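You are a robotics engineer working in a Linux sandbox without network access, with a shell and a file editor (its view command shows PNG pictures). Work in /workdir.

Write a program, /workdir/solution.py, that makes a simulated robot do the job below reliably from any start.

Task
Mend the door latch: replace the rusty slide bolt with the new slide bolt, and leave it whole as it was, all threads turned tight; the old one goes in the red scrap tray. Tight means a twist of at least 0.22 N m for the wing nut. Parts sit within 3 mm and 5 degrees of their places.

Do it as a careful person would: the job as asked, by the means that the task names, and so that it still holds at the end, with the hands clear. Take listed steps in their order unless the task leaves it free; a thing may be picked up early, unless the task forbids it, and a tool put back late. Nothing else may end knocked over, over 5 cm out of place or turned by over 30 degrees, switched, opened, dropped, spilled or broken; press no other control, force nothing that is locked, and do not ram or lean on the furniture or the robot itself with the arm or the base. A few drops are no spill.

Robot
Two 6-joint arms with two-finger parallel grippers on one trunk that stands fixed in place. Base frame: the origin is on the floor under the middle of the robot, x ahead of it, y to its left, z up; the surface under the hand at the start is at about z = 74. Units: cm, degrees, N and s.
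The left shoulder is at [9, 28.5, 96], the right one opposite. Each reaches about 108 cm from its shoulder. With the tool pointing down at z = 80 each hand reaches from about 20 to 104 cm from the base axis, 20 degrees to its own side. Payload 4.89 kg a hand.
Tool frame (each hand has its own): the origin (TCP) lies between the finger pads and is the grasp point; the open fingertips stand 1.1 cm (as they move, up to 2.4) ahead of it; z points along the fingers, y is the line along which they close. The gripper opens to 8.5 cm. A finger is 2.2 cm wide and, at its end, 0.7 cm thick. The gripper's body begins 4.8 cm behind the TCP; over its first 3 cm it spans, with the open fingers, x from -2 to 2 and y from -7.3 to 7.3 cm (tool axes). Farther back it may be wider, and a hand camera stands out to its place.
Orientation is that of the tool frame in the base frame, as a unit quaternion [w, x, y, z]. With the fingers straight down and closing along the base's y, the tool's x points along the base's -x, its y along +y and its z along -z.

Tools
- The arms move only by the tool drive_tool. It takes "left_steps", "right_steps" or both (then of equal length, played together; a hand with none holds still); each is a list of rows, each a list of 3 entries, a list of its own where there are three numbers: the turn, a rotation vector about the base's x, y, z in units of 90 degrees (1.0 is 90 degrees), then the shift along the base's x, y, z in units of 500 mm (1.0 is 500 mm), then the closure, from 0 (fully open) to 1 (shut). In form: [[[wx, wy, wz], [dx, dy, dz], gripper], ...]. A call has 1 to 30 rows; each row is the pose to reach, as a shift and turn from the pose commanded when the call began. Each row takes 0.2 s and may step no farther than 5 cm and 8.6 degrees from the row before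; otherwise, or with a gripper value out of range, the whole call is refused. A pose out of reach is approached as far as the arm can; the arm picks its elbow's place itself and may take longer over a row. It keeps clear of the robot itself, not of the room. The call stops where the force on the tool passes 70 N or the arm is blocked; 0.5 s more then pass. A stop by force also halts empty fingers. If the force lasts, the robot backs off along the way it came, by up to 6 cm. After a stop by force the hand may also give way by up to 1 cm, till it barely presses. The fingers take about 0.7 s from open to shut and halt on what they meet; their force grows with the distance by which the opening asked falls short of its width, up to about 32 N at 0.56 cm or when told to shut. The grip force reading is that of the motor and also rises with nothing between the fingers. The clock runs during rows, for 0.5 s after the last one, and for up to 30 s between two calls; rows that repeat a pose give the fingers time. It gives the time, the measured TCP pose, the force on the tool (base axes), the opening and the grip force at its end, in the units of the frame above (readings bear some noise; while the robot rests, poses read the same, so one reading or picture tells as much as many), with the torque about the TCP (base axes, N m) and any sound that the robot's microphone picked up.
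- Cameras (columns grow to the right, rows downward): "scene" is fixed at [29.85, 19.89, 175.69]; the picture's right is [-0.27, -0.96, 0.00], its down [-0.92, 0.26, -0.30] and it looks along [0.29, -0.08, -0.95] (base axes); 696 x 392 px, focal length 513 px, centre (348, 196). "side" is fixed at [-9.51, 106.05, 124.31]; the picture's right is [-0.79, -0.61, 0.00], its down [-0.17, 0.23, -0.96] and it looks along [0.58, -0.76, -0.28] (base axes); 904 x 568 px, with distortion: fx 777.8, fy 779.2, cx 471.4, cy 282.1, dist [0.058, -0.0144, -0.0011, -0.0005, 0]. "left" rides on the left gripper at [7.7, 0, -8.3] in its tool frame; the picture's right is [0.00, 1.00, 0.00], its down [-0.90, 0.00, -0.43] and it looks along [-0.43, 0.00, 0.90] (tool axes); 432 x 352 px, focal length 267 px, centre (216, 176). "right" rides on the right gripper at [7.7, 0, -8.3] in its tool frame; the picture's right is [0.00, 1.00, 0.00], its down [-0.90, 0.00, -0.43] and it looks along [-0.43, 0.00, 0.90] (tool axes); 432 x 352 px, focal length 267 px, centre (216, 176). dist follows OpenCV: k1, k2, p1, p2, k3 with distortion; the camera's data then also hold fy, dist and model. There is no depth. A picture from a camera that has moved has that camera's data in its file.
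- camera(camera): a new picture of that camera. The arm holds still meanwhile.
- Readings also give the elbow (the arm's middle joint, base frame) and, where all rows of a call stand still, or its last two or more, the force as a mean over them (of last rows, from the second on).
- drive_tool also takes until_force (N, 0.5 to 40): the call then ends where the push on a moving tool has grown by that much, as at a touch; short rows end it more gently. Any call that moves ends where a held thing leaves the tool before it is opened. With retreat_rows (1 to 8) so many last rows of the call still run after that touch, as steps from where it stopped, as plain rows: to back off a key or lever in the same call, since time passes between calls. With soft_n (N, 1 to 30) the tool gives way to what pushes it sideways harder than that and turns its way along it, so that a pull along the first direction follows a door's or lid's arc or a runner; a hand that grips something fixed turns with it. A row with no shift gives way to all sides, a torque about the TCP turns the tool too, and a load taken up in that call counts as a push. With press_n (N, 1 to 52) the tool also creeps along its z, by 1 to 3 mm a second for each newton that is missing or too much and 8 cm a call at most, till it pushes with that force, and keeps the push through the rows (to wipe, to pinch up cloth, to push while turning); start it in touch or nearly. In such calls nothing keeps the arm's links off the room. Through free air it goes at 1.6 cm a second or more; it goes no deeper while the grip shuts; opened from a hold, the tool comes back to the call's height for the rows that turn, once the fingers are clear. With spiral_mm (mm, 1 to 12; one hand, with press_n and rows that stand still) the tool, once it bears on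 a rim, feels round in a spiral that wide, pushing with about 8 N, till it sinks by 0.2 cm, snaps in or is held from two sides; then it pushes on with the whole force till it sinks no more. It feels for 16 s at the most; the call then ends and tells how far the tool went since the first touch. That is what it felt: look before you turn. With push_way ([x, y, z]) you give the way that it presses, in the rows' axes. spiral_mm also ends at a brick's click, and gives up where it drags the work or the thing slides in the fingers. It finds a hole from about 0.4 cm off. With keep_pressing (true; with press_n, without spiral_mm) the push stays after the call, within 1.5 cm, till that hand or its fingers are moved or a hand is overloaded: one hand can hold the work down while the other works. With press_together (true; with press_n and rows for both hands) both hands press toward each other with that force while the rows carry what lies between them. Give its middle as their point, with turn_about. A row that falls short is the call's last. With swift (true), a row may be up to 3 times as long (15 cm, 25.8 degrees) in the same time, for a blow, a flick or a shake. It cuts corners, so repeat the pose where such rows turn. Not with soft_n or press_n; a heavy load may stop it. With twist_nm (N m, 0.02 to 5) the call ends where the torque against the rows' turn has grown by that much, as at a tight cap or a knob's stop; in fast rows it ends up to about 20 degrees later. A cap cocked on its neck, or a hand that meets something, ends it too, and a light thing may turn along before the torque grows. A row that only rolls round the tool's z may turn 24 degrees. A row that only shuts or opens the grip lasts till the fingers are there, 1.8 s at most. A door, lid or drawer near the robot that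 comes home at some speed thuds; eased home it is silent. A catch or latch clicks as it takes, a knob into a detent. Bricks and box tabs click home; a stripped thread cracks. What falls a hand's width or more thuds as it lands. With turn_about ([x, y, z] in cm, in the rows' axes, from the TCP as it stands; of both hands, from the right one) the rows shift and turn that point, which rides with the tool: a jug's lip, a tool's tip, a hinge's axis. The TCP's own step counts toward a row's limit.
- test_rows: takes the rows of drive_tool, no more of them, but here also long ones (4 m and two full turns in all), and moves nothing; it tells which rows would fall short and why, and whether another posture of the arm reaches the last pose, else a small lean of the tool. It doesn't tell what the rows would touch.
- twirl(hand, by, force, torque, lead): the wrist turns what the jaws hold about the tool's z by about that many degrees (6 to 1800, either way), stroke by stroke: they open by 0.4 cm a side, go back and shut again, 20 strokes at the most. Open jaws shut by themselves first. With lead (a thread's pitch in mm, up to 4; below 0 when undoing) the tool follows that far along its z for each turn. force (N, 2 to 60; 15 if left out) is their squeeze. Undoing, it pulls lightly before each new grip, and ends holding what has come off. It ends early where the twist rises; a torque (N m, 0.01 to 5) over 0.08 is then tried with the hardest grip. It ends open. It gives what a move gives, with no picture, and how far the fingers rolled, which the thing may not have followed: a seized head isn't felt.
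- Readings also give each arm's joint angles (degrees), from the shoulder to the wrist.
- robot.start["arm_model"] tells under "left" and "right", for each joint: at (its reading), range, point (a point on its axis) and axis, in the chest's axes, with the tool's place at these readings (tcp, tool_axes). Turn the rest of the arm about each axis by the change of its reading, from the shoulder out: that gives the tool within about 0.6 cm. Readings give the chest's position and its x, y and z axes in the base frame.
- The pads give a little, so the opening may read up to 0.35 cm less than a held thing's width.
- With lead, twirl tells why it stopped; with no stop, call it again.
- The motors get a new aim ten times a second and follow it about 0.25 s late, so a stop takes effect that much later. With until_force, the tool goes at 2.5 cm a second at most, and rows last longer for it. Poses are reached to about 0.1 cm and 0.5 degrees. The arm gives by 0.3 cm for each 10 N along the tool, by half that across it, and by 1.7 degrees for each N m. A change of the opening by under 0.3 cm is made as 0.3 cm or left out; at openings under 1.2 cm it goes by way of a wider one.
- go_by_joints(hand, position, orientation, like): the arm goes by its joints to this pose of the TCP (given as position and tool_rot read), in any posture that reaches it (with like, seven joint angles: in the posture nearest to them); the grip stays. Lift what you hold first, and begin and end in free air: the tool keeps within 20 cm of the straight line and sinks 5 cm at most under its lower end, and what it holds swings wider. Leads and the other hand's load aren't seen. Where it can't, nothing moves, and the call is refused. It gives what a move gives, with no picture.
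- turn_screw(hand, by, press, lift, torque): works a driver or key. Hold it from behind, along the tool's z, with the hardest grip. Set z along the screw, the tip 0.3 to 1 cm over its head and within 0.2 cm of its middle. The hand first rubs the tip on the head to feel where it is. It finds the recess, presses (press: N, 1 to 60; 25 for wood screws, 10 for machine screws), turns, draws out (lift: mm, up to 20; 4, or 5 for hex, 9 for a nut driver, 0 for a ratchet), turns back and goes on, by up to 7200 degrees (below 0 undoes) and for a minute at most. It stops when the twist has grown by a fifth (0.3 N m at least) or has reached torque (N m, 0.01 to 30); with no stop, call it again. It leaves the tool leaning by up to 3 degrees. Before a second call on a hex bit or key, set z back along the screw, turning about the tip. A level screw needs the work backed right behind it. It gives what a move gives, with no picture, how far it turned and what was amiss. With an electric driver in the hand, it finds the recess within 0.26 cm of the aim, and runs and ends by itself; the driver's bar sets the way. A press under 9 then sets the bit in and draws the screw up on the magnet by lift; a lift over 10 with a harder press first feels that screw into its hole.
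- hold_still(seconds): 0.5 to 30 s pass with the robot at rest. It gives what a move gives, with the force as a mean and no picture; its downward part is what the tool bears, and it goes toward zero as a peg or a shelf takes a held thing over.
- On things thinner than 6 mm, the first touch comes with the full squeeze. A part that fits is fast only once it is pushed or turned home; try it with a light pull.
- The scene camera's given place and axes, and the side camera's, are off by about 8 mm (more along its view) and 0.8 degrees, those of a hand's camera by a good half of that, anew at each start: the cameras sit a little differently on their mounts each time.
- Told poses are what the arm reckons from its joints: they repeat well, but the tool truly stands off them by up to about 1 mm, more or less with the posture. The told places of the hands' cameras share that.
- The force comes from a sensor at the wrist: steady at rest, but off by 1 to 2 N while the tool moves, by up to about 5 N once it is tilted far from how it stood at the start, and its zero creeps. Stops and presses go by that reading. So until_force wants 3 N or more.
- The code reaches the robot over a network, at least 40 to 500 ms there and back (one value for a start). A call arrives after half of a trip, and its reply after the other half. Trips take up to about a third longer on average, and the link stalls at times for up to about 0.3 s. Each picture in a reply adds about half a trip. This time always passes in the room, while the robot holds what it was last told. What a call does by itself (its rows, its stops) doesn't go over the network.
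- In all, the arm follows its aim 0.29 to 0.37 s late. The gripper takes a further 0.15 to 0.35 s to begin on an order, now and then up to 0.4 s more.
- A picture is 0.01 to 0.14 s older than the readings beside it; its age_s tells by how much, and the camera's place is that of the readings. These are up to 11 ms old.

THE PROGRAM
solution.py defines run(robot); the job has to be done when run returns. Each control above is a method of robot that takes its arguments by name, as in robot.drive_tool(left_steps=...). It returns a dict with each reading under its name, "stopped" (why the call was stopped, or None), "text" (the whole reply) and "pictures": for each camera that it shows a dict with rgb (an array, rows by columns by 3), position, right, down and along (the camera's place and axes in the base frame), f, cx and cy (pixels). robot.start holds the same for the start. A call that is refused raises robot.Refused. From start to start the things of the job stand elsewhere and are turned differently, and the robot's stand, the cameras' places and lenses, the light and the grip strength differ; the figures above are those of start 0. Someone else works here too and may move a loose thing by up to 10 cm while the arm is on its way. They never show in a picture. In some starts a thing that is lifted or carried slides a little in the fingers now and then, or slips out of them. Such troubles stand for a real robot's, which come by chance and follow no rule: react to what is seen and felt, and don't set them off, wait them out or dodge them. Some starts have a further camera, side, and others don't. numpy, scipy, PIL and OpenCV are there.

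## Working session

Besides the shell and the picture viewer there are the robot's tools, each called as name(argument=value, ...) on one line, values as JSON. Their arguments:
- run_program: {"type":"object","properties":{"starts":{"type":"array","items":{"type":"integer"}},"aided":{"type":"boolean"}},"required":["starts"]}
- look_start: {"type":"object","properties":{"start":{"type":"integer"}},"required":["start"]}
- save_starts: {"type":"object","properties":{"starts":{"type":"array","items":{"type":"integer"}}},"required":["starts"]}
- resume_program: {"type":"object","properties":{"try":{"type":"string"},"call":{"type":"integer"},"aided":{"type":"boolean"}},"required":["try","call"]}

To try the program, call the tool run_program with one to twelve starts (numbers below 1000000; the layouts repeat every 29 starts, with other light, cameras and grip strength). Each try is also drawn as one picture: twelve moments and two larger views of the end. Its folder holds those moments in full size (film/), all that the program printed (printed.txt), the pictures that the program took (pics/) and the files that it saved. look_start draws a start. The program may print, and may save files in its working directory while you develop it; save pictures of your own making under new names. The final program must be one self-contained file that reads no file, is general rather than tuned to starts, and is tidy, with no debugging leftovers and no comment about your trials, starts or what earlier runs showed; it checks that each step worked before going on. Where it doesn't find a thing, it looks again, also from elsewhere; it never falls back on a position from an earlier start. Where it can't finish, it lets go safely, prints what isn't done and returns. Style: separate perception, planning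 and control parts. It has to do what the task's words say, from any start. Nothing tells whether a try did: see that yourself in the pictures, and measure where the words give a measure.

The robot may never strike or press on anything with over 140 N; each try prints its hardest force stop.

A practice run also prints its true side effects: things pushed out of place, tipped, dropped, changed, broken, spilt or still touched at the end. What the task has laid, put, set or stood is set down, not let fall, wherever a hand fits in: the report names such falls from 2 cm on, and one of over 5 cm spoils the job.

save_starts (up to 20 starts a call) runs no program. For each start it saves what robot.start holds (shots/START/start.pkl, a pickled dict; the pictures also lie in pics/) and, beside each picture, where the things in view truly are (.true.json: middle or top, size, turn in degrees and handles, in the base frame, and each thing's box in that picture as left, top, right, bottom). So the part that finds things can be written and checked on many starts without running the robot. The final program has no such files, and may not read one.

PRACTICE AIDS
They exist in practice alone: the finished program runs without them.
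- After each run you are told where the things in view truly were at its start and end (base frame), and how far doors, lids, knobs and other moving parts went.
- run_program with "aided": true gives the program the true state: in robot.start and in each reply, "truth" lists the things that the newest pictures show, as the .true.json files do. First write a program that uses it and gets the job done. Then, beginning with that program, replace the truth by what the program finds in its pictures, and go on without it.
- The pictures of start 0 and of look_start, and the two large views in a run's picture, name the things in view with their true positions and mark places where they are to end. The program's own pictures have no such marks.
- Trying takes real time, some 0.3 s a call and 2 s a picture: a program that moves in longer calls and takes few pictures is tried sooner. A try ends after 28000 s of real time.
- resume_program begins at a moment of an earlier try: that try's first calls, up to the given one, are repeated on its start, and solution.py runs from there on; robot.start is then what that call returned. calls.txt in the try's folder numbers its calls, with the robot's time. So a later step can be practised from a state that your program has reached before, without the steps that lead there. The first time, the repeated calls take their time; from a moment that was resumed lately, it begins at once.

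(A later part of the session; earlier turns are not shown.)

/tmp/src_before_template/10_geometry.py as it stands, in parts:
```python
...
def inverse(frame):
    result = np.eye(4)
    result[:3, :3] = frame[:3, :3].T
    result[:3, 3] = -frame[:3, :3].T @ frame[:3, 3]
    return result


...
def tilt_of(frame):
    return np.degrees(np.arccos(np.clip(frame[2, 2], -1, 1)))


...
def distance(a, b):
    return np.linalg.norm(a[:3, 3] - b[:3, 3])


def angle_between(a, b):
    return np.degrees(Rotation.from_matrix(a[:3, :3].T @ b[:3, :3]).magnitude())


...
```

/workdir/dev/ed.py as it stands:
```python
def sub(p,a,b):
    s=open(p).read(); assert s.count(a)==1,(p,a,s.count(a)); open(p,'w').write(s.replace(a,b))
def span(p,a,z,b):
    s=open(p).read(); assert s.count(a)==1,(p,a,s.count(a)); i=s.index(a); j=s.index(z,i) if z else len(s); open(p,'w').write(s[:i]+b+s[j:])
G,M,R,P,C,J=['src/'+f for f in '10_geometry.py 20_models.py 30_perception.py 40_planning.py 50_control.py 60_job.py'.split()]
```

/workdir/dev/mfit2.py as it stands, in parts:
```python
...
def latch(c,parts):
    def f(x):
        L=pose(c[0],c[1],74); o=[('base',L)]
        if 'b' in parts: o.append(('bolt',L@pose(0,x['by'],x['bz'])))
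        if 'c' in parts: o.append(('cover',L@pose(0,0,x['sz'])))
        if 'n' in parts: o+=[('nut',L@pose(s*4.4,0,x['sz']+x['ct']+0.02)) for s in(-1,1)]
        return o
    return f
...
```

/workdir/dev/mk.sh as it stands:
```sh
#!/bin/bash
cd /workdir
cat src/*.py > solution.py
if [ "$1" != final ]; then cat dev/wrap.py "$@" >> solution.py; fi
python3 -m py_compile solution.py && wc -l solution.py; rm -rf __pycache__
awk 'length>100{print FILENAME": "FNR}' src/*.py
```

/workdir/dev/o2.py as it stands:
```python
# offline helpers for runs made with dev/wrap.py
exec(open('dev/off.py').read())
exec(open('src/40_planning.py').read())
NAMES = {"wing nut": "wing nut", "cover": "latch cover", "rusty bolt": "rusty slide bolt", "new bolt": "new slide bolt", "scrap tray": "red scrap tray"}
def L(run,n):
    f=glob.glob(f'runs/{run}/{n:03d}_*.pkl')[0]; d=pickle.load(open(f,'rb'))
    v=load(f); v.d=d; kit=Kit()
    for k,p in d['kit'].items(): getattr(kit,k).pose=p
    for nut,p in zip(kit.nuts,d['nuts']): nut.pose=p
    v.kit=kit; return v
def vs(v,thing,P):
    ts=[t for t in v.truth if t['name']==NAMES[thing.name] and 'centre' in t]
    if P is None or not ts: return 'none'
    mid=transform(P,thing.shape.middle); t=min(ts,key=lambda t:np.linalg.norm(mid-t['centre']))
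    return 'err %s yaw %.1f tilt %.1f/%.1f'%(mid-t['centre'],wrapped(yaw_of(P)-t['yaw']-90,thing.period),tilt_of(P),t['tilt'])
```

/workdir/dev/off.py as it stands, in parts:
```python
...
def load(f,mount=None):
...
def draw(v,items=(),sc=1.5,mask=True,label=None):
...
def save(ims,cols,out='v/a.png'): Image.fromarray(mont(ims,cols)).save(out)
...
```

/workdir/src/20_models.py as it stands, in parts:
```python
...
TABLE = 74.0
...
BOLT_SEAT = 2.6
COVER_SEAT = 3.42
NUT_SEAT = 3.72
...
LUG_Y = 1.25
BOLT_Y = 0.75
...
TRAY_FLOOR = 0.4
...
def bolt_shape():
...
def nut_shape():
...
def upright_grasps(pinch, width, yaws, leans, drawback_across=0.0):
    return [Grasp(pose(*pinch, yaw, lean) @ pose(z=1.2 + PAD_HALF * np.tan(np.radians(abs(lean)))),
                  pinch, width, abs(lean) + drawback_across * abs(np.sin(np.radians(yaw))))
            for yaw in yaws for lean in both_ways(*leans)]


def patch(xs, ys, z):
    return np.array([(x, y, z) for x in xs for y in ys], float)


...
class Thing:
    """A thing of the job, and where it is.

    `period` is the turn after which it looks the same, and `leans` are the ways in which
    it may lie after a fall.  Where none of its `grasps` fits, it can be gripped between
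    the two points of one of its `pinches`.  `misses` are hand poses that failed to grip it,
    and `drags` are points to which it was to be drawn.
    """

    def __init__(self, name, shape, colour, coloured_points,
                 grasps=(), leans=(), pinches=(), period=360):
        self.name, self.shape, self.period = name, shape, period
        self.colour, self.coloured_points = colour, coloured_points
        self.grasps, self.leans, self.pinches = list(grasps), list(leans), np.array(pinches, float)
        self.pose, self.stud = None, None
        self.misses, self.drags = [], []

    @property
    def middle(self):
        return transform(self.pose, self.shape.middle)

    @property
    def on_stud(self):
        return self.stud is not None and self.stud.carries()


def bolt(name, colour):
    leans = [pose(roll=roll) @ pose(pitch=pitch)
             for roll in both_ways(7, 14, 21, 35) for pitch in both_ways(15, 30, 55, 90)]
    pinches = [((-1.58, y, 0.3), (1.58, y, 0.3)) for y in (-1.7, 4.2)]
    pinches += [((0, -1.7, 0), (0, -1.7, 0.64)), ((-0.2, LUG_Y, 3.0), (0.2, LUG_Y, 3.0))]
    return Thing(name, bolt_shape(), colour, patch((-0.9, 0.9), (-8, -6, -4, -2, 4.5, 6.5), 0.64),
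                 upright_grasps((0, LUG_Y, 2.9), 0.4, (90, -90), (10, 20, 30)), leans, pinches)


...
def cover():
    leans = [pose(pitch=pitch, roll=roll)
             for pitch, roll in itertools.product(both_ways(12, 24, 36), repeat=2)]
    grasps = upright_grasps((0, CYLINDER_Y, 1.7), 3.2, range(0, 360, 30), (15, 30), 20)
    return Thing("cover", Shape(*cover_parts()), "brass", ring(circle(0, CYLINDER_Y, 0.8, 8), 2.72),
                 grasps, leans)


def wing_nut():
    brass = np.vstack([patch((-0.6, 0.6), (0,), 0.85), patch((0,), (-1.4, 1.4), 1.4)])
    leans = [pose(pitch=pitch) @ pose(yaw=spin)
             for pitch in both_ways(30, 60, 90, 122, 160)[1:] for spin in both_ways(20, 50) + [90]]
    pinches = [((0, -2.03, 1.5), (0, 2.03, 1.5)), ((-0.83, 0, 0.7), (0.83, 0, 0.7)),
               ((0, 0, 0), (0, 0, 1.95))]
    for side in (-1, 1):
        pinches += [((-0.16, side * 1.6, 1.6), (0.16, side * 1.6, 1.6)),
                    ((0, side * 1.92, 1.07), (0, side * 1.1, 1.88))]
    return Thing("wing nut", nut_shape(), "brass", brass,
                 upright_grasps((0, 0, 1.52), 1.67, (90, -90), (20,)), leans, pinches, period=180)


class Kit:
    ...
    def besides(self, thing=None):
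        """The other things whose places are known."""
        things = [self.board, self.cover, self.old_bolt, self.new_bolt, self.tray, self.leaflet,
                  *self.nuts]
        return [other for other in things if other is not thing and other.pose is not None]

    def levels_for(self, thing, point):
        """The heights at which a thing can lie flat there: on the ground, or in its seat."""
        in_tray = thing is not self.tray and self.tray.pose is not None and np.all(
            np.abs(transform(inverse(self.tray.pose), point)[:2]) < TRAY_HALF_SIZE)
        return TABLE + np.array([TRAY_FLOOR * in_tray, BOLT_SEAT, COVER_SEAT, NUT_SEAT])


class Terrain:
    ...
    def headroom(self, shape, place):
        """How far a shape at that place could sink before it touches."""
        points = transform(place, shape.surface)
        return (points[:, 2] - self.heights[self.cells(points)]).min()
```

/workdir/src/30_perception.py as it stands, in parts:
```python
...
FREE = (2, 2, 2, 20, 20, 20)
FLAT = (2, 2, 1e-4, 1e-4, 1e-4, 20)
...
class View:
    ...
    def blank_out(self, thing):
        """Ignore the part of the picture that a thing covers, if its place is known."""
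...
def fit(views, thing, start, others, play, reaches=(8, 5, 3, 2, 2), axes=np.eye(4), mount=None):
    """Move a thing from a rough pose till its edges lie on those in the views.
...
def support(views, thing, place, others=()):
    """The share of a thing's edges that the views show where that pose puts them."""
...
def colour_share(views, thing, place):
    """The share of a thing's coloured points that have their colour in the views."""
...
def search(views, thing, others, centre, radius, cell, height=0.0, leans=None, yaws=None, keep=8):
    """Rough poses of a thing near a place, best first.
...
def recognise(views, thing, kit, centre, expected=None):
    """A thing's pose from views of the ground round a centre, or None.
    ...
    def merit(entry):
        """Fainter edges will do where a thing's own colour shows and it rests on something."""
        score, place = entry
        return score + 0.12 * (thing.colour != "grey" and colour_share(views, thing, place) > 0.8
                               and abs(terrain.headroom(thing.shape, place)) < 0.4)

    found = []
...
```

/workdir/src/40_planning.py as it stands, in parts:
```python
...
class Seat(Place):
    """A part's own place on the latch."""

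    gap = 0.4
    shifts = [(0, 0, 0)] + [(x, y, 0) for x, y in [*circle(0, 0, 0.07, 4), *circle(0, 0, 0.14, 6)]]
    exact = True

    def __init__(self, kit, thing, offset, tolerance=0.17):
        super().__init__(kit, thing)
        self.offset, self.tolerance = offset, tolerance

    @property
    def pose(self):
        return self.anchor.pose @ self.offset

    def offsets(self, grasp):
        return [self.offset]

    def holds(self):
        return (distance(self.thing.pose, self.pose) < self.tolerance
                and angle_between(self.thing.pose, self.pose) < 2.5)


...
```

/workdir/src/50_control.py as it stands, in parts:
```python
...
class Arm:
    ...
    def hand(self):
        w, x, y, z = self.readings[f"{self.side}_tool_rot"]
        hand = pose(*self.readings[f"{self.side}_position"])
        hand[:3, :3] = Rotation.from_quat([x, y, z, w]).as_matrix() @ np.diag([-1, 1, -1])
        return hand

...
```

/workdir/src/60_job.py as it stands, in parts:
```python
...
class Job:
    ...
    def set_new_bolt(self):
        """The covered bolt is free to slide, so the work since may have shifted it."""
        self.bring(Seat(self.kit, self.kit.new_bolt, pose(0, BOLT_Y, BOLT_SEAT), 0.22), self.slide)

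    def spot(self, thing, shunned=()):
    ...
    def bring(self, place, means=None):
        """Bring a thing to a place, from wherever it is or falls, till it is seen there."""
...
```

run_program(starts=[341,414,415,416,418,419,420,422,423,424,426,427], aided=true)

```text
start 341: the program ran to its end; ended at 1064 s after 485 calls; force stops 0; side effects: none; picture: runs/026_start341/film.png
truly, at the start (base frame, cm): new slide bolt middle [73.2, 24.5, 76.0], turned 176.0 degrees; latch cover middle [64.5, -5.0, 78.7], turned -90.0 degrees; wing nut middle [60.1, -5.0, 78.8], turned -90.0 degrees; wing nut middle [68.9, -5.0, 78.8], turned -90.0 degrees; rusty slide bolt middle [64.5, -4.2, 78.6], turned -90.0 degrees; red scrap tray top [65.5, -32.5, 74.4], turned -90.0 degrees; red scrap tray middle [65.5, -32.5, 75.5], turned -90.0 degrees; leaflet middle [90.6, -7.2, 87.3], turned -89.0 degrees
truly, at the end (base frame, cm): new slide bolt middle [64.6, -4.3, 78.6], turned -90.0 degrees; latch cover middle [64.5, -5.0, 78.7], turned -90.0 degrees; wing nut middle [60.1, -5.0, 78.8], turned 56.0 degrees; wing nut middle [68.9, -5.0, 78.8], turned -129.0 degrees; rusty slide bolt middle [65.3, -32.3, 76.4], turned 0.0 degrees; red scrap tray top [65.5, -32.5, 74.4], turned -90.0 degrees; red scrap tray middle [65.5, -32.5, 75.5], turned -90.0 degrees
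The latch is mended.
calls 485 clock 1064.1 pics 86

start 414: the program ran to its end; ended at 1118 s after 528 calls; force stops 0; side effects: none; picture: runs/026_start414/film.png
truly, at the start (base frame, cm): new slide bolt middle [70.8, 34.4, 76.0], turned -8.0 degrees; latch cover middle [69.5, 5.0, 78.7], turned -90.0 degrees; wing nut middle [65.1, 5.0, 78.8], turned -90.0 degrees; wing nut middle [73.9, 5.0, 78.8], turned -90.0 degrees; rusty slide bolt middle [69.5, 5.8, 78.6], turned -90.0 degrees; red scrap tray top [70.5, -22.5, 74.4], turned -90.0 degrees; red scrap tray middle [70.5, -22.5, 75.5], turned -90.0 degrees
truly, at the end (base frame, cm): new slide bolt middle [69.5, 5.6, 78.6], turned -90.0 degrees; latch cover middle [69.5, 5.0, 78.7], turned -90.0 degrees; wing nut middle [65.1, 5.0, 78.8], turned -128.0 degrees; wing nut middle [73.9, 5.0, 78.8], turned -129.0 degrees; rusty slide bolt middle [70.5, -22.6, 76.4], turned 0.0 degrees; red scrap tray top [70.5, -22.5, 74.4], turned -90.0 degrees
cover: it is no longer where it was
The latch is mended.
calls 528 clock 1118.2 pics 94

start 415: the program ran to its end; ended at 878 s after 502 calls; force stops 0; side effects: none; picture: runs/026_start415/film.png
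truly, at the start (base frame, cm): new slide bolt middle [61.8, 21.7, 76.0], turned -106.0 degrees; latch cover middle [74.5, -5.0, 78.7], turned -90.0 degrees; wing nut middle [70.1, -5.0, 78.8], turned -90.0 degrees; wing nut middle [78.9, -5.0, 78.8], turned -90.0 degrees; rusty slide bolt middle [74.5, -4.2, 78.6], turned -90.0 degrees; red scrap tray top [75.5, -32.5, 74.4], turned -90.0 degrees; red scrap tray middle [75.5, -32.5, 75.5], turned -90.0 degrees
truly, at the end (base frame, cm): new slide bolt middle [74.6, -4.4, 78.6], turned -90.0 degrees; latch cover middle [74.5, -4.9, 78.7], turned -90.0 degrees; wing nut middle [70.1, -5.0, 78.8], turned 54.0 degrees; wing nut middle [78.9, -5.0, 78.8], turned 54.0 degrees; rusty slide bolt middle [76.1, -32.4, 76.4], turned -1.0 degrees; red scrap tray top [75.5, -32.5, 74.4], turned -90.0 degrees
wing nut: it is no longer where it was
The latch is mended.
calls 502 clock 878.1 pics 91

start 416: the program ran to its end; ended at 1081 s after 506 calls; force stops 0; side effects: none; picture: runs/026_start416/film.png
truly, at the start (base frame, cm): new slide bolt middle [72.9, 17.5, 76.0], turned -8.0 degrees; latch cover middle [69.5, -5.0, 78.7], turned -90.0 degrees; wing nut middle [65.1, -5.0, 78.8], turned -90.0 degrees; wing nut middle [73.9, -5.0, 78.8], turned -90.0 degrees; rusty slide bolt middle [69.5, -4.2, 78.6], turned -90.0 degrees; red scrap tray top [70.5, -32.5, 74.4], turned -90.0 degrees; red scrap tray middle [70.5, -32.5, 75.5], turned -90.0 degrees; leaflet middle [96.7, -12.9, 87.3], turned -92.0 degrees
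truly, at the end (base frame, cm): new slide bolt middle [69.4, -4.2, 78.6], turned -90.0 degrees; latch cover middle [69.5, -5.0, 78.7], turned -90.0 degrees; wing nut middle [65.1, -5.0, 78.8], turned 53.0 degrees; wing nut middle [73.9, -5.0, 78.8], turned 50.0 degrees; rusty slide bolt middle [70.7, -32.4, 76.4], turned 0.0 degrees; red scrap tray top [70.5, -32.5, 74.4], turned -90.0 degrees
The latch is mended.
calls 506 clock 1080.5 pics 88

start 418: the program ran to its end; ended at 945 s after 508 calls; force stops 0; side effects: none; picture: runs/026_start418/film.png
truly, at the start (base frame, cm): new slide bolt middle [47.7, 21.7, 76.0], turned -151.0 degrees; latch cover middle [64.5, 0.0, 78.7], turned -90.0 degrees; wing nut middle [60.1, 0.0, 78.8], turned -90.0 degrees; wing nut middle [68.9, 0.0, 78.8], turned -90.0 degrees; rusty slide bolt middle [64.5, 0.8, 78.6], turned -90.0 degrees; red scrap tray top [65.5, -27.5, 74.4], turned -90.0 degrees; red scrap tray middle [65.5, -27.5, 75.5], turned -90.0 degrees; leaflet middle [90.2, -6.4, 87.3], turned -89.0 degrees
truly, at the end (base frame, cm): new slide bolt middle [64.5, 0.7, 78.6], turned -89.0 degrees; latch cover middle [64.5, 0.0, 78.7], turned -90.0 degrees; wing nut middle [60.1, 0.0, 78.8], turned -123.0 degrees; wing nut middle [68.9, 0.0, 78.8], turned 52.0 degrees; rusty slide bolt middle [65.8, -27.4, 76.4], turned 0.0 degrees; red scrap tray top [65.5, -27.5, 74.4], turned -90.0 degrees; red scrap tray middle [65.5, -27.5, 75.5], turned -90.0 degrees
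wing nut: it slipped in the fingers
The latch is mended.
calls 508 clock 944.8 pics 92

start 419: the program ran to its end; ended at 878 s after 485 calls; force stops 0; side effects: none; picture: runs/026_start419/film.png
truly, at the start (base frame, cm): new slide bolt middle [62.1, 26.6, 76.0], turned 144.0 degrees; latch cover middle [69.5, -5.0, 78.7], turned -90.0 degrees; wing nut middle [65.1, -5.0, 78.8], turned -90.0 degrees; wing nut middle [73.9, -5.0, 78.8], turned -90.0 degrees; rusty slide bolt middle [69.5, -4.2, 78.6], turned -90.0 degrees; red scrap tray top [70.5, -32.5, 74.4], turned -90.0 degrees; red scrap tray middle [70.5, -32.5, 75.5], turned -90.0 degrees; leaflet middle [92.0, 6.3, 87.3], turned -81.0 degrees
truly, at the end (base frame, cm): new slide bolt middle [69.5, -4.4, 78.6], turned -90.0 degrees; latch cover middle [69.5, -5.0, 78.7], turned -90.0 degrees; wing nut middle [65.1, -5.0, 78.8], turned -126.0 degrees; wing nut middle [73.9, -5.0, 78.8], turned -127.0 degrees; rusty slide bolt middle [70.4, -32.3, 76.4], turned -180.0 degrees; red scrap tray top [70.5, -32.5, 74.4], turned -90.0 degrees
The latch is mended.
calls 485 clock 878.2 pics 86

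start 420: the program ran to its end; ended at 938 s after 484 calls; force stops 0; side effects: none; picture: runs/026_start420/film.png
truly, at the start (base frame, cm): new slide bolt middle [66.8, 34.0, 76.0], turned -119.0 degrees; latch cover middle [64.5, -5.0, 78.7], turned -90.0 degrees; wing nut middle [60.1, -5.0, 78.8], turned -90.0 degrees; wing nut middle [68.9, -5.0, 78.8], turned -90.0 degrees; rusty slide bolt middle [64.5, -4.2, 78.6], turned -90.0 degrees; red scrap tray top [65.5, -32.5, 74.4], turned -90.0 degrees; red scrap tray middle [65.5, -32.5, 75.5], turned -90.0 degrees
truly, at the end (base frame, cm): new slide bolt middle [64.6, -4.3, 78.6], turned -90.0 degrees; latch cover middle [64.5, -5.0, 78.7], turned -90.0 degrees; wing nut middle [60.1, -5.0, 78.8], turned -125.0 degrees; wing nut middle [68.9, -5.0, 78.8], turned -126.0 degrees; rusty slide bolt middle [65.5, -32.3, 76.4], turned 0.0 degrees; red scrap tray top [65.5, -32.5, 74.4], turned -90.0 degrees; red scrap tray middle [65.5, -32.5, 75.5], turned -90.0 degrees
The latch is mended.
calls 484 clock 937.7 pics 86

start 422: the program ran to its end; ended at 992 s after 551 calls; force stops 0; side effects: none; picture: runs/026_start422/film.png
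truly, at the start (base frame, cm): new slide bolt middle [69.7, 28.2, 76.0], turned 94.0 degrees; latch cover middle [79.5, 0.0, 78.7], turned -90.0 degrees; wing nut middle [75.1, 0.0, 78.8], turned -90.0 degrees; wing nut middle [83.9, 0.0, 78.8], turned -90.0 degrees; rusty slide bolt middle [79.5, 0.8, 78.6], turned -90.0 degrees; red scrap tray top [80.5, -27.5, 74.4], turned -90.0 degrees; leaflet middle [102.3, 11.3, 87.3], turned -79.0 degrees
truly, at the end (base frame, cm): new slide bolt middle [79.5, 0.7, 78.6], turned -90.0 degrees; latch cover middle [79.4, -0.1, 78.7], turned -90.0 degrees; wing nut middle [75.1, 0.0, 78.8], turned 53.0 degrees; wing nut middle [83.9, 0.0, 78.8], turned 53.0 degrees; rusty slide bolt middle [80.8, -27.4, 76.4], turned 0.0 degrees; red scrap tray top [80.5, -27.5, 74.4], turned -90.0 degrees
wing nut: it slipped in the fingers
The latch is mended.
calls 551 clock 992.0 pics 97

start 423: the program ran to its end; ended at 1066 s after 488 calls; force stops 0; side effects: none; picture: runs/026_start423/film.png
truly, at the start (base frame, cm): new slide bolt middle [52.6, 33.3, 76.0], turned -110.0 degrees; latch cover middle [69.5, -5.0, 78.7], turned -90.0 degrees; wing nut middle [65.1, -5.0, 78.8], turned -90.0 degrees; wing nut middle [73.9, -5.0, 78.8], turned -90.0 degrees; rusty slide bolt middle [69.5, -4.2, 78.6], turned -90.0 degrees; red scrap tray top [70.5, -32.5, 74.4], turned -90.0 degrees; red scrap tray middle [70.5, -32.5, 75.5], turned -90.0 degrees
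truly, at the end (base frame, cm): new slide bolt middle [69.5, -4.4, 78.6], turned -90.0 degrees; latch cover middle [69.5, -5.0, 78.7], turned -90.0 degrees; wing nut middle [65.1, -5.0, 78.8], turned 50.0 degrees; wing nut middle [73.9, -5.0, 78.8], turned 51.0 degrees; rusty slide bolt middle [70.8, -32.4, 76.4], turned -1.0 degrees; red scrap tray top [70.5, -32.5, 74.4], turned -90.0 degrees
The latch is mended.
calls 488 clock 1065.8 pics 87

start 424: the program ran to its end; ended at 968 s after 507 calls; force stops 0; side effects: none; picture: runs/026_start424/film.png
truly, at the start (base frame, cm): new slide bolt middle [60.7, 35.3, 76.0], turned -175.0 degrees; latch cover middle [64.5, 5.0, 78.7], turned -90.0 degrees; wing nut middle [60.1, 5.0, 78.8], turned -90.0 degrees; wing nut middle [68.9, 5.0, 78.8], turned -90.0 degrees; rusty slide bolt middle [64.5, 5.8, 78.6], turned -90.0 degrees; red scrap tray top [65.5, -22.5, 74.4], turned -90.0 degrees; red scrap tray middle [65.5, -22.5, 75.5], turned -90.0 degrees; leaflet middle [87.8, 8.9, 87.3], turned -96.0 degrees
truly, at the end (base frame, cm): new slide bolt middle [64.5, 5.6, 78.6], turned -90.0 degrees; latch cover middle [64.5, 4.9, 78.7], turned -90.0 degrees; wing nut middle [60.1, 5.0, 78.8], turned 53.0 degrees; wing nut middle [68.9, 5.0, 78.8], turned -128.0 degrees; rusty slide bolt middle [65.7, -22.3, 76.4], turned 0.0 degrees; red scrap tray top [65.5, -22.5, 74.4], turned -90.0 degrees
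wing nut: it slipped in the fingers
The latch is mended.
calls 507 clock 967.9 pics 89

start 426: the program ran to its end; ended at 908 s after 520 calls; force stops 0; side effects: none; picture: runs/026_start426/film.png
truly, at the start (base frame, cm): new slide bolt middle [53.4, 28.0, 76.0], turned 31.0 degrees; latch cover middle [64.5, 5.0, 78.7], turned -90.0 degrees; wing nut middle [60.1, 5.0, 78.8], turned -90.0 degrees; wing nut middle [68.9, 5.0, 78.8], turned -90.0 degrees; rusty slide bolt middle [64.5, 5.8, 78.6], turned -90.0 degrees; red scrap tray top [65.5, -22.5, 74.4], turned -90.0 degrees; red scrap tray middle [65.5, -22.5, 75.5], turned -90.0 degrees
truly, at the end (base frame, cm): new slide bolt middle [64.5, 5.8, 78.6], turned -90.0 degrees; latch cover middle [64.5, 5.0, 78.7], turned -90.0 degrees; wing nut middle [60.1, 5.0, 78.8], turned -124.0 degrees; wing nut middle [68.9, 5.0, 78.8], turned 58.0 degrees; rusty slide bolt middle [65.7, -22.3, 76.4], turned 0.0 degrees; red scrap tray top [65.5, -22.5, 74.4], turned -90.0 degrees
cover: it is no longer where it was
The latch is mended.
calls 520 clock 907.6 pics 93

start 427: the program ran to its end; ended at 883 s after 506 calls; force stops 0; side effects: none; picture: runs/026_start427/film.png
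truly, at the start (base frame, cm): new slide bolt middle [37.0, 25.8, 76.0], turned -24.0 degrees; latch cover middle [64.5, 10.0, 78.7], turned -90.0 degrees; wing nut middle [60.1, 10.0, 78.8], turned -90.0 degrees; wing nut middle [68.9, 10.0, 78.8], turned -90.0 degrees; rusty slide bolt middle [64.5, 10.8, 78.6], turned -90.0 degrees; red scrap tray top [65.5, -17.5, 74.4], turned -90.0 degrees; red scrap tray middle [65.5, -17.5, 75.5], turned -90.0 degrees; leaflet middle [87.0, 15.6, 87.3], turned -80.0 degrees
truly, at the end (base frame, cm): new slide bolt middle [64.6, 10.8, 78.6], turned -90.0 degrees; latch cover middle [64.5, 10.0, 78.7], turned -90.0 degrees; wing nut middle [60.1, 10.0, 78.8], turned -123.0 degrees; wing nut middle [68.9, 10.0, 78.8], turned 52.0 degrees; rusty slide bolt middle [65.8, -17.3, 76.4], turned 0.0 degrees; red scrap tray top [65.5, -17.5, 74.4], turned -90.0 degrees
cover: it is no longer where it was
The latch is mended.
calls 506 clock 883.1 pics 93
```

```bash
cd /workdir; python3 dev/sm.py 026 | cut -c1-170; cat > /tmp/t2.py <<'E'
import glob,pickle,re,numpy as np
np.set_printoptions(precision=2,suppress=True,linewidth=200)
for d in sorted(glob.glob('runs/026_start*')):
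    fs=sorted(glob.glob(d+'/*.pkl')); c=None; out=[]; last=None
    for f in fs:
        x=pickle.load(open(f,'rb'))
        for t in x['truth'] or []:
            if t['name']=='latch cover' and c is None and 'centre' in t: c=np.array(t['centre'])
            if t['name']=='rusty slide bolt' and 'r0' not in dir() : pass
        for t in x['truth'] or []:
            if t['name']=='new slide bolt' and 'centre' in t and c is not None and np.hypot(*(np.array(t['centre'])-c)[:2])<2:
                v=tuple(np.round(np.array(t['centre'])-c,2).tolist())
                if v!=last: out.append(f.split('/')[-1][:7]+str(v)); last=v
    L=open(d+'/log.txt').read()
    m=re.findall(r'locate new bolt \((\S+) (\S+) 76.*?err \[(.*?)\]',L); b=re.findall(r'fits   latch n1 \S+ \((\S+) (\S+)',L)[-1]
    print(d[-3:],out,[ (round(float(a[1])-float(b[1]),2),a[2].split()[1]) for a in m])
t=[t for t in pickle.load(open(fs[2],'rb'))['truth'] if 'rusty' in t['name'] or 'cover' in t['name']]; print(t)
E
python3 /tmp/t2.py
```

```text
== runs/026_start341
    [67 109] locate wing nut (60.25 -5.04 77.42 y179.8 t0.0) err [ 0.15 -0.04 -0.32] yaw -0.2 truetilt 0.0
== runs/026_start414
    [309 634] pick raised Setback('it is no longer where it was')
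== runs/026_start415
    [223 390] locate rusty bolt (74.56 -3.99 77.04 y0.1 t8.1) err [-0.22  0.22  0.42] yaw 0.1 truetilt 0.0
    [326 534] pick raised Setback('it is no longer where it was')
== runs/026_start416
    [274 574] inhand new bolt 0.74 slid 0.50 dxy -0.05 -0.03 tilt 0.4 err [-0.11, -0.02, -0.04] -0.4
== runs/026_start418
    [333 581]      l move<carry 30  (55.83 -9.36 81.82 y-30.4 t0.2) w0.00 F [ 0.   0.5 -0.4] M [-0.06 -0.02  0.01] stopped in row 10 (left hand): the held thing left the 
    [333 581] put raised Setback('it slipped in the fingers')
    [361 616] inhand wing nut 0.69 slid 0.36 dxy 0.02 0.00 tilt 0.2 err [0.01, -0.03, 0.01] 0.2
== runs/026_start419
    [211 379] locate rusty bolt (69.55 -4.01 77.07 y-0.3 t7.0) err [-0.19  0.19  0.45] yaw -0.3 truetilt 0.0
== runs/026_start420
== runs/026_start422
    [223 412] locate rusty bolt (79.75 0.63 76.72 y-0.2 t12.4) err [-0.18 -0.18  0.07] yaw -0.2 truetilt 0.0
    [332 578]      l move<carry 30  (83.74 -0.14 84.13 y89.4 t0.5) w0.00 F [ 0.4 -0.7 -0.1] M [0.1  0.05 0.01] stopped in row 30 (left hand): the held thing left the tool
    [332 578] put raised Setback('it slipped in the fingers')
    [348 594] locate wing nut (81.76 -0.72 78.60 y61.6 t90.5) err [-0.12 -0.05  0.09] yaw 18.6 truetilt 90.0
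== runs/026_start423
    [209 456] locate rusty bolt (69.47 -3.82 76.98 y0.1 t6.4) err [-0.25  0.41  0.36] yaw 0.1 truetilt 0.0
    [223 480] locate rusty bolt (69.51 -4.13 77.08 y0.3 t9.2) err [-0.3  -0.    0.46] yaw 0.3 truetilt 0.0
== runs/026_start424
    [156 327]      l feel<carry 5 {'until_force': 14} (68.86 4.97 84.08 y89.9 t0.0) w0.00 F [ 0.4 -0.2 -0.4] M [ 0.02  0.05 -0.03] stopped in row 5 (left hand): the held 
    [156 327] put raised Setback('it slipped in the fingers')
== runs/026_start426
    [208 371] locate rusty bolt (64.52 5.77 76.96 y-0.0 t7.8) err [-0.24 -0.1   0.34] yaw -0.0 truetilt 0.0
    [303 500] pick raised Setback('it is no longer where it was')
== runs/026_start427
    [207 365] locate rusty bolt (64.53 11.17 76.99 y0.1 t6.9) err [-0.21  0.4   0.37] yaw 0.1 truetilt 0.0
    [222 386] locate rusty bolt (64.49 10.79 76.92 y0.1 t7.5) err [-0.26 -0.07  0.3 ] yaw 0.1 truetilt 0.0
    [298 493] pick raised Setback('it is no longer where it was')
341 ['057_put(0.0, 0.7, 4.3)', '058_con(0.1, 0.7, -0.1)'] [(0.68, '-0.07'), (0.65, '-0.1')]
414 ['057_put(0.0, 0.7, 4.3)', '058_put(0.1, 0.7, 1.6)', '059_put(0.2, 0.8, 1.6)', '060_put(0.0, 0.7, 1.6)', '061_con(0.0, 0.6, -0.1)'] [(0.65, '0.04'), (0.64, '0.03')]
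415 ['057_put(0.0, 0.7, 4.3)', '058_con(0.1, 0.6, -0.1)'] [(0.66, '0.01'), (0.66, '0.01')]
416 ['057_put(0.1, 0.8, 3.8)', '058_put(0.1, 0.7, 1.6)', '059_put(0.1, 0.8, 1.6)', '060_con(-0.1, 0.8, -0.1)'] [(0.83, '0.04'), (0.79, '-0.')]
418 ['057_put(0.0, 0.7, 4.3)', '058_con(0.0, 0.7, -0.1)'] [(0.73, '0.01'), (0.72, '0.')]
419 ['057_put(-0.1, 0.6, 4.3)', '058_con(0.0, 0.6, -0.1)'] [(0.63, '-0.04'), (0.64, '-0.03')]
420 ['057_put(0.0, 0.7, 4.3)', '058_con(0.1, 0.7, -0.1)'] [(0.72, '-0.06'), (0.7, '-0.08')]
422 ['057_put(0.0, 0.7, 4.1)', '058_con(0.0, 0.7, -0.1)'] [(0.75, '0.04'), (0.81, '0.1')]
423 ['057_put(0.0, 0.6, 4.3)', '058_con(0.0, 0.6, -0.1)'] [(0.64, '0.1'), (0.64, '0.1')]
424 ['060_put(0.0, 0.6, 4.3)', '061_con(0.0, 0.6, -0.1)'] [(0.64, '0.04'), (0.62, '0.02')]
426 ['057_put(0.0, 0.9, 4.3)', '058_put(0.0, 0.8, 1.6)', '059_put(0.1, 0.8, 1.7)', '060_con(0.0, 0.8, -0.1)'] [(0.81, '-0.'), (0.81, '-0.')]
427 ['057_put(0.0, 0.7, 4.3)', '058_put(0.2, 0.7, 1.6)', '059_con(0.1, 0.8, -0.1)'] [(0.85, '0.07'), (0.8, '0.02')]
[{'name': 'latch cover', 'centre': [64.5, 10.0, 78.7], 'size': [12.0, 12.0, 2.7], 'yaw': -90.0, 'tilt': 0, 'foot_top_z': [77.4, 80.1]}, {'name': 'rusty slide bolt', 'centre': [64.5, 10.8, 78.6], 'size': [19.5, 3.2, 4.0], 'yaw': -90.0, 'tilt': 0, 'foot_top_z': [76.6, 80.6]}]
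```

```bash
cd /workdir; cat > /tmp/t3.py <<'E'
exec(open('dev/o2.py').read())
import re
ims=[]
for r in sorted(glob.glob('runs/026_start*')):
    run=r.split('/')[1]; pics=[]
    for l in open(r+'/log.txt'):
        m=re.search(r'pic (\d+)_confirm',l)
        if m: pics.append(int(m[1]))
        m=re.search(r'\] recognise rusty bolt \((\S+) (\S+) (7[67]\S+) y\S+ t(\S+)\)',l)
        if m:
            V=[L(run,n) for n in pics[-2:]]; kit=V[1].kit; th=kit.old_bolt
            for v in V: v.blank_out(kit.leaflet)
            oth=kit.besides(th); ex=kit.board.pose@pose(0,BOLT_Y,BOLT_SEAT)
            fr=fit(V,th,th.pose,oth,FREE); fl=fit(V,th,ex,oth,FLAT,(5,3,2,2)); f2=fit(V,th,ex,oth,FREE,(3,2,2))
            print(run,pics[-1],'t',m[4],'free %.2f t%.0f flat %.2f near-free %.2f t%.0f'%(support(V,th,fr,oth),tilt_of(fr),support(V,th,fl,oth),support(V,th,f2,oth),tilt_of(f2)),vs(V[1],th,fl))
            if run.endswith('423') and not ims: ims=[draw(v,[(th,P)],1.3) for P in (fr,fl) for v in V]
save(ims,2)
E
python3 /tmp/t3.py
```

```text
026_start341 41 t 0.0 free 0.65 t0 flat 0.65 near-free 0.65 t0 err [ 0.04 -0.09 -0.  ] yaw -0.2 tilt 0.0/0.0
026_start341 45 t 0.0 free 0.66 t0 flat 0.66 near-free 0.66 t0 err [ 0.05 -0.11 -0.  ] yaw -0.2 tilt 0.0/0.0
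026_start414 41 t 0.0 free 0.62 t0 flat 0.60 near-free 0.62 t0 err [-0.04 -0.05  0.  ] yaw -0.2 tilt 0.0/0.0
026_start414 45 t 0.0 free 0.66 t0 flat 0.66 near-free 0.66 t0 err [-0.03 -0.03 -0.  ] yaw 0.1 tilt 0.0/0.0
026_start415 41 t 0.0 free 0.61 t0 flat 0.60 near-free 0.62 t0 err [ 0.02 -0.1   0.  ] yaw 0.1 tilt 0.0/0.0
026_start415 45 t 8.1 free 0.61 t0 flat 0.61 near-free 0.61 t0 err [ 0.04 -0.13  0.  ] yaw 0.1 tilt 0.0/0.0
026_start416 41 t 0.0 free 0.67 t0 flat 0.66 near-free 0.67 t0 err [-0.01 -0.04  0.  ] yaw 0.1 tilt 0.0/0.0
026_start416 45 t 0.0 free 0.65 t0 flat 0.63 near-free 0.65 t0 err [ 0.   -0.04  0.  ] yaw 0.1 tilt 0.0/0.0
026_start418 41 t 0.0 free 0.67 t0 flat 0.66 near-free 0.67 t0 err [ 0.   -0.07  0.  ] yaw -0.1 tilt 0.0/0.0
026_start418 45 t 0.0 free 0.69 t0 flat 0.67 near-free 0.69 t0 err [ 0.   -0.05  0.  ] yaw 0.2 tilt 0.0/0.0
026_start419 41 t 7.0 free 0.63 t0 flat 0.62 near-free 0.63 t0 err [ 0.05 -0.13  0.  ] yaw -0.2 tilt 0.0/0.0
026_start419 45 t 0.0 free 0.51 t3 flat 0.66 near-free 0.65 t0 err [ 0.04 -0.12  0.  ] yaw -0.1 tilt 0.0/0.0
026_start420 41 t 0.0 free 0.66 t0 flat 0.64 near-free 0.66 t0 err [-0.08 -0.11 -0.  ] yaw -0.0 tilt 0.0/0.0
026_start420 45 t 0.0 free 0.67 t0 flat 0.66 near-free 0.67 t0 err [-0.06 -0.13 -0.  ] yaw 0.1 tilt 0.0/0.0
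026_start422 41 t 0.0 free 0.66 t0 flat 0.66 near-free 0.65 t0 err [-0.07 -0.06  0.  ] yaw -0.2 tilt 0.0/0.0
026_start422 45 t 12.4 free 0.66 t0 flat 0.65 near-free 0.66 t0 err [ 0.09 -0.16  0.  ] yaw -0.1 tilt 0.0/0.0
026_start423 41 t 6.4 free 0.61 t0 flat 0.61 near-free 0.62 t0 err [-0.02  0.    0.  ] yaw 0.2 tilt 0.0/0.0
026_start423 45 t 9.2 free 0.54 t1 flat 0.63 near-free 0.63 t0 err [0.   0.04 0.  ] yaw 0.2 tilt 0.0/0.0
026_start424 44 t 0.0 free 0.63 t0 flat 0.60 near-free 0.62 t0 err [-0.03 -0.04  0.  ] yaw -0.1 tilt 0.0/0.0
026_start424 48 t 0.0 free 0.66 t0 flat 0.66 near-free 0.66 t0 err [ 0.02 -0.06  0.  ] yaw -0.0 tilt 0.0/0.0
026_start426 41 t 7.8 free 0.66 t0 flat 0.65 near-free 0.66 t0 err [-0.01 -0.07  0.  ] yaw -0.0 tilt 0.0/0.0
026_start426 45 t 0.0 free 0.67 t0 flat 0.70 near-free 0.70 t0 err [ 0.01 -0.03  0.  ] yaw 0.1 tilt 0.0/0.0
026_start427 41 t 6.9 free 0.62 t0 flat 0.60 near-free 0.62 t0 err [-0.01  0.    0.  ] yaw -0.0 tilt 0.0/0.0
026_start427 45 t 7.5 free 0.55 t2 flat 0.66 near-free 0.66 t0 err [-0.05 -0.05 -0.  ] yaw 0.1 tilt 0.0/0.0
```

View /workdir/v/a.png

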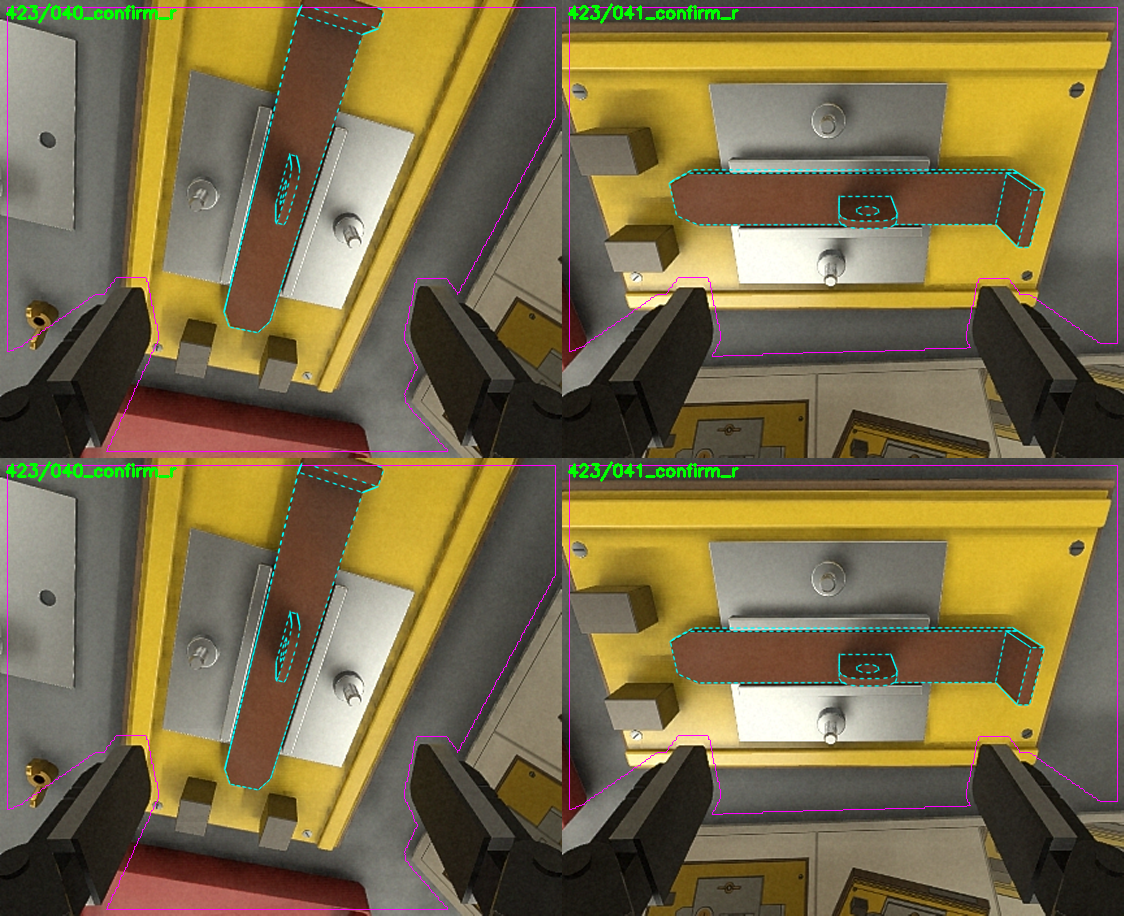

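```bash
cd /workdir; python3 - <<'E'
exec(open('dev/ed.py').read())
sub(M,'''    `period` is the turn after which it looks the same, and `leans` are the ways in which
    it may lie after a fall.  Where none of its `grasps` fits, it can be gripped between
    the two points of one of its `pinches`.  `misses` are hand poses that failed to grip it,
    and `drags` are points to which it was to be drawn.
''','''    `seat` is its height above the table on the latch, `period` the turn after which it looks
    the same, and `leans` are the ways in which it may lie after a fall.  Where none of its
    `grasps` fits, it can be gripped between the two points of one of its `pinches`.  `misses`
    are hand poses that failed to grip it, and `drags` are points to which it was to be drawn.
''')
sub(M,'''                 grasps=(), leans=(), pinches=(), period=360):
        self.name, self.shape, self.period = name, shape, period
''','''                 grasps=(), leans=(), pinches=(), seat=0.0, period=360):
        self.name, self.shape, self.seat, self.period = name, shape, seat, period
''')
sub(M,'''    return Thing(name, bolt_shape(), colour, patch((-0.9, 0.9), (-8, -6, -4, -2, 4.5, 6.5), 0.64),
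                 upright_grasps((0, LUG_Y, 2.9), 0.4, (90, -90), (10, 20, 30)), leans, pinches)
''','''    grasps = upright_grasps((0, LUG_Y, 2.9), 0.4, (90, -90), (10, 20, 30))
    return Thing(name, bolt_shape(), colour, patch((-0.9, 0.9), (-8, -6, -4, -2, 4.5, 6.5), 0.64),
                 grasps, leans, pinches, BOLT_SEAT)
''')
sub(M,"                 grasps, leans)\n","                 grasps, leans, seat=COVER_SEAT)\n")
sub(M,'''    return Thing("wing nut", nut_shape(), "brass", brass,
                 upright_grasps((0, 0, 1.52), 1.67, (90, -90), (20,)), leans, pinches, period=180)
''','''    grasps = upright_grasps((0, 0, 1.52), 1.67, (90, -90), (20,))
    return Thing("wing nut", nut_shape(), "brass", brass, grasps, leans, pinches, NUT_SEAT, 180)
''')
sub(M,"np.array([TRAY_FLOOR * in_tray, BOLT_SEAT, COVER_SEAT, NUT_SEAT])","np.array([TRAY_FLOOR * in_tray, thing.seat])")
sub(R,'''        return score + 0.12 * (thing.colour != "grey" and colour_share(views, thing, place) > 0.8
                               and abs(terrain.headroom(thing.shape, place)) < 0.4)
''','''        gaps = terrain.headroom(thing.shape, place), place[2, 3] - TABLE - thing.seat
        coloured = thing.colour != "grey" and colour_share(views, thing, place) > 0.8
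        return score + 0.12 * (coloured and np.abs(gaps).min() < 0.4)
''')
sub(P,'''    """A part's own place on the latch."""
''','''    """A part's own place on the latch, with a tolerance along each of its axes."""
''')
sub(P,'''        return (distance(self.thing.pose, self.pose) < self.tolerance
                and angle_between(self.thing.pose, self.pose) < 2.5)
''','''        off = np.abs(inverse(self.pose) @ self.thing.pose)[:3, 3]
        return np.all(off < self.tolerance) and angle_between(self.thing.pose, self.pose) < 2.5
''')
sub(J,'''        self.bring(Seat(self.kit, self.kit.new_bolt, pose(0, BOLT_Y, BOLT_SEAT), 0.22), self.slide)
''','''        seat = Seat(self.kit, self.kit.new_bolt, pose(0, BOLT_Y, BOLT_SEAT), (0.25, 0.12, 0.25))
        self.bring(seat, self.slide)
''')
E
dev/mk.sh
cat > /tmp/t4.py <<'E'
# replay all recognise calls of a run with the present code, and list those that are off
exec(open('dev/o2.py').read())
import re
attr={'rusty bolt':'old_bolt','new bolt':'new_bolt','cover':'cover','scrap tray':'tray'}
n=bad=0
for r in sorted(glob.glob(f'runs/{sys.argv[1]}_start*'))[int(sys.argv[2])::2]:
    run=r.split('/')[1]; pics=[]
    for l in open(r+'/log.txt'):
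        m=re.search(r'pic (\d+)_(confirm|locate)',l)
        if m: pics.append((int(m[1]),m[2]))
        m=re.search(r'\] recognise (.*?) \((\S+) (\S+) (\S+) y\S+ t(\S+)\)',l)
        if m and pics[-1][1]=='confirm' and m[1]!='scrap tray':
            V=[L(run,k) for k,_ in pics[-2:]]; kit=V[1].kit; at=np.array([float(m[k]) for k in (2,3,4)])
            th=getattr(kit,attr[m[1]]) if m[1] in attr else min(kit.nuts,key=lambda t:np.linalg.norm(t.pose[:3,3]-at))
            if th.pose is None: continue
            for v in V: v.blank_out(kit.leaflet)
            P=recognise(V,th,kit,V[1].hand[:2,3],th.pose); n+=1
            s=vs(V[1],th,P); e=re.search(r'err \[(.*)\] yaw (\S+) tilt (\S+)/(\S+)',s)
            if not e or max(abs(float(x)) for x in e[1].split())>.22 or abs(float(e[3])-float(e[4]))>3: print(run,pics[-1][0],m[1],s,'was',m[4],m[5]); bad+=1
print(n,bad)
E
(OMP_NUM_THREADS=1 timeout 560 python3 /tmp/t4.py 026 0 & OMP_NUM_THREADS=1 timeout 560 python3 /tmp/t4.py 026 1; wait)
```

```text
1832 solution.py
126 0
128 0
```

```bash
cd /workdir; (OMP_NUM_THREADS=1 python3 /tmp/t4.py 020 0 > /tmp/r0.txt 2>&1; OMP_NUM_THREADS=1 python3 /tmp/t4.py 022 0 >> /tmp/r0.txt 2>&1) & (OMP_NUM_THREADS=1 python3 /tmp/t4.py 020 1 > /tmp/r1.txt 2>&1;  OMP_NUM_THREADS=1 python3 /tmp/t4.py 022 1 >> /tmp/r1.txt 2>&1) & sleep 570; cat /tmp/r0.txt /tmp/r1.txt | cut -c1-150
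```

```text
020_start355 36 wing nut err [ 0.05 -0.03  0.15] yaw -2.3 tilt 96.6/90.0 was 77.37 96.5
020_start359 34 wing nut err [ 0.02 -0.05  0.15] yaw 2.2 tilt 118.9/123.0 was 75.36 118.9
020_start359 117 wing nut none was 77.16 63.6
020_start359 119 wing nut err [ 0.03 -0.05 -0.02] yaw 19.0 tilt 66.6/63.0 was 77.06 66.6
217 4
020_start354 32 wing nut err [ 0.03 -0.05  0.06] yaw 18.5 tilt 93.1/90.0 was 77.22 93.2
020_start354 34 wing nut err [ 0.05 -0.03  0.16] yaw 19.5 tilt 94.9/90.0 was 77.35 95.0
020_start354 40 wing nut err [ 0.18 -0.05  0.06] yaw -17.5 tilt 98.8/90.0 was 77.25 94.4
020_start354 46 wing nut err [ 0.13 -0.03  0.17] yaw -21.7 tilt 98.2/90.0 was 77.23 92.3
020_start354 48 wing nut err [ 0.11 -0.05  0.12] yaw -21.2 tilt 97.5/90.0 was 77.27 94.1
020_start354 54 wing nut err [0.08 0.08 0.22] yaw -12.9 tilt 106.3/102.0 was 77.45 100.6
020_start354 58 wing nut err [0.04 0.01 0.17] yaw 18.8 tilt 93.4/90.0 was 77.27 94.6
020_start354 60 wing nut err [0.13 0.01 0.07] yaw 22.2 tilt 98.2/90.0 was 77.64 106.7
020_start354 62 wing nut err [ 0.14 -0.01  0.05] yaw 22.4 tilt 102.2/90.0 was 77.09 92.5
020_start354 66 wing nut err [ 0.09 -0.02  0.07] yaw -19.7 tilt 96.4/90.0 was 77.23 93.4
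020_start358 25 wing nut err [-0.05 -0.01  0.23] yaw -10.8 tilt 88.9/90.0 was 75.00 88.9
020_start358 125 wing nut err [-0.01 -0.04  0.  ] yaw -16.9 tilt 95.2/90.0 was 74.90 95.1
020_start362 32 wing nut err [-0.01 -0.01 -0.03] yaw 1.5 tilt 13.0/6.0 was 76.45 10.9
020_start362 109 wing nut err [ 0.06 -0.05  0.1 ] yaw 17.6 tilt 84.1/81.0 was 74.89 84.1
020_start362 127 wing nut err [-0.2   1.04  0.97] yaw 78.7 tilt 59.3/90.0 was 74.67 86.8
226 15
```

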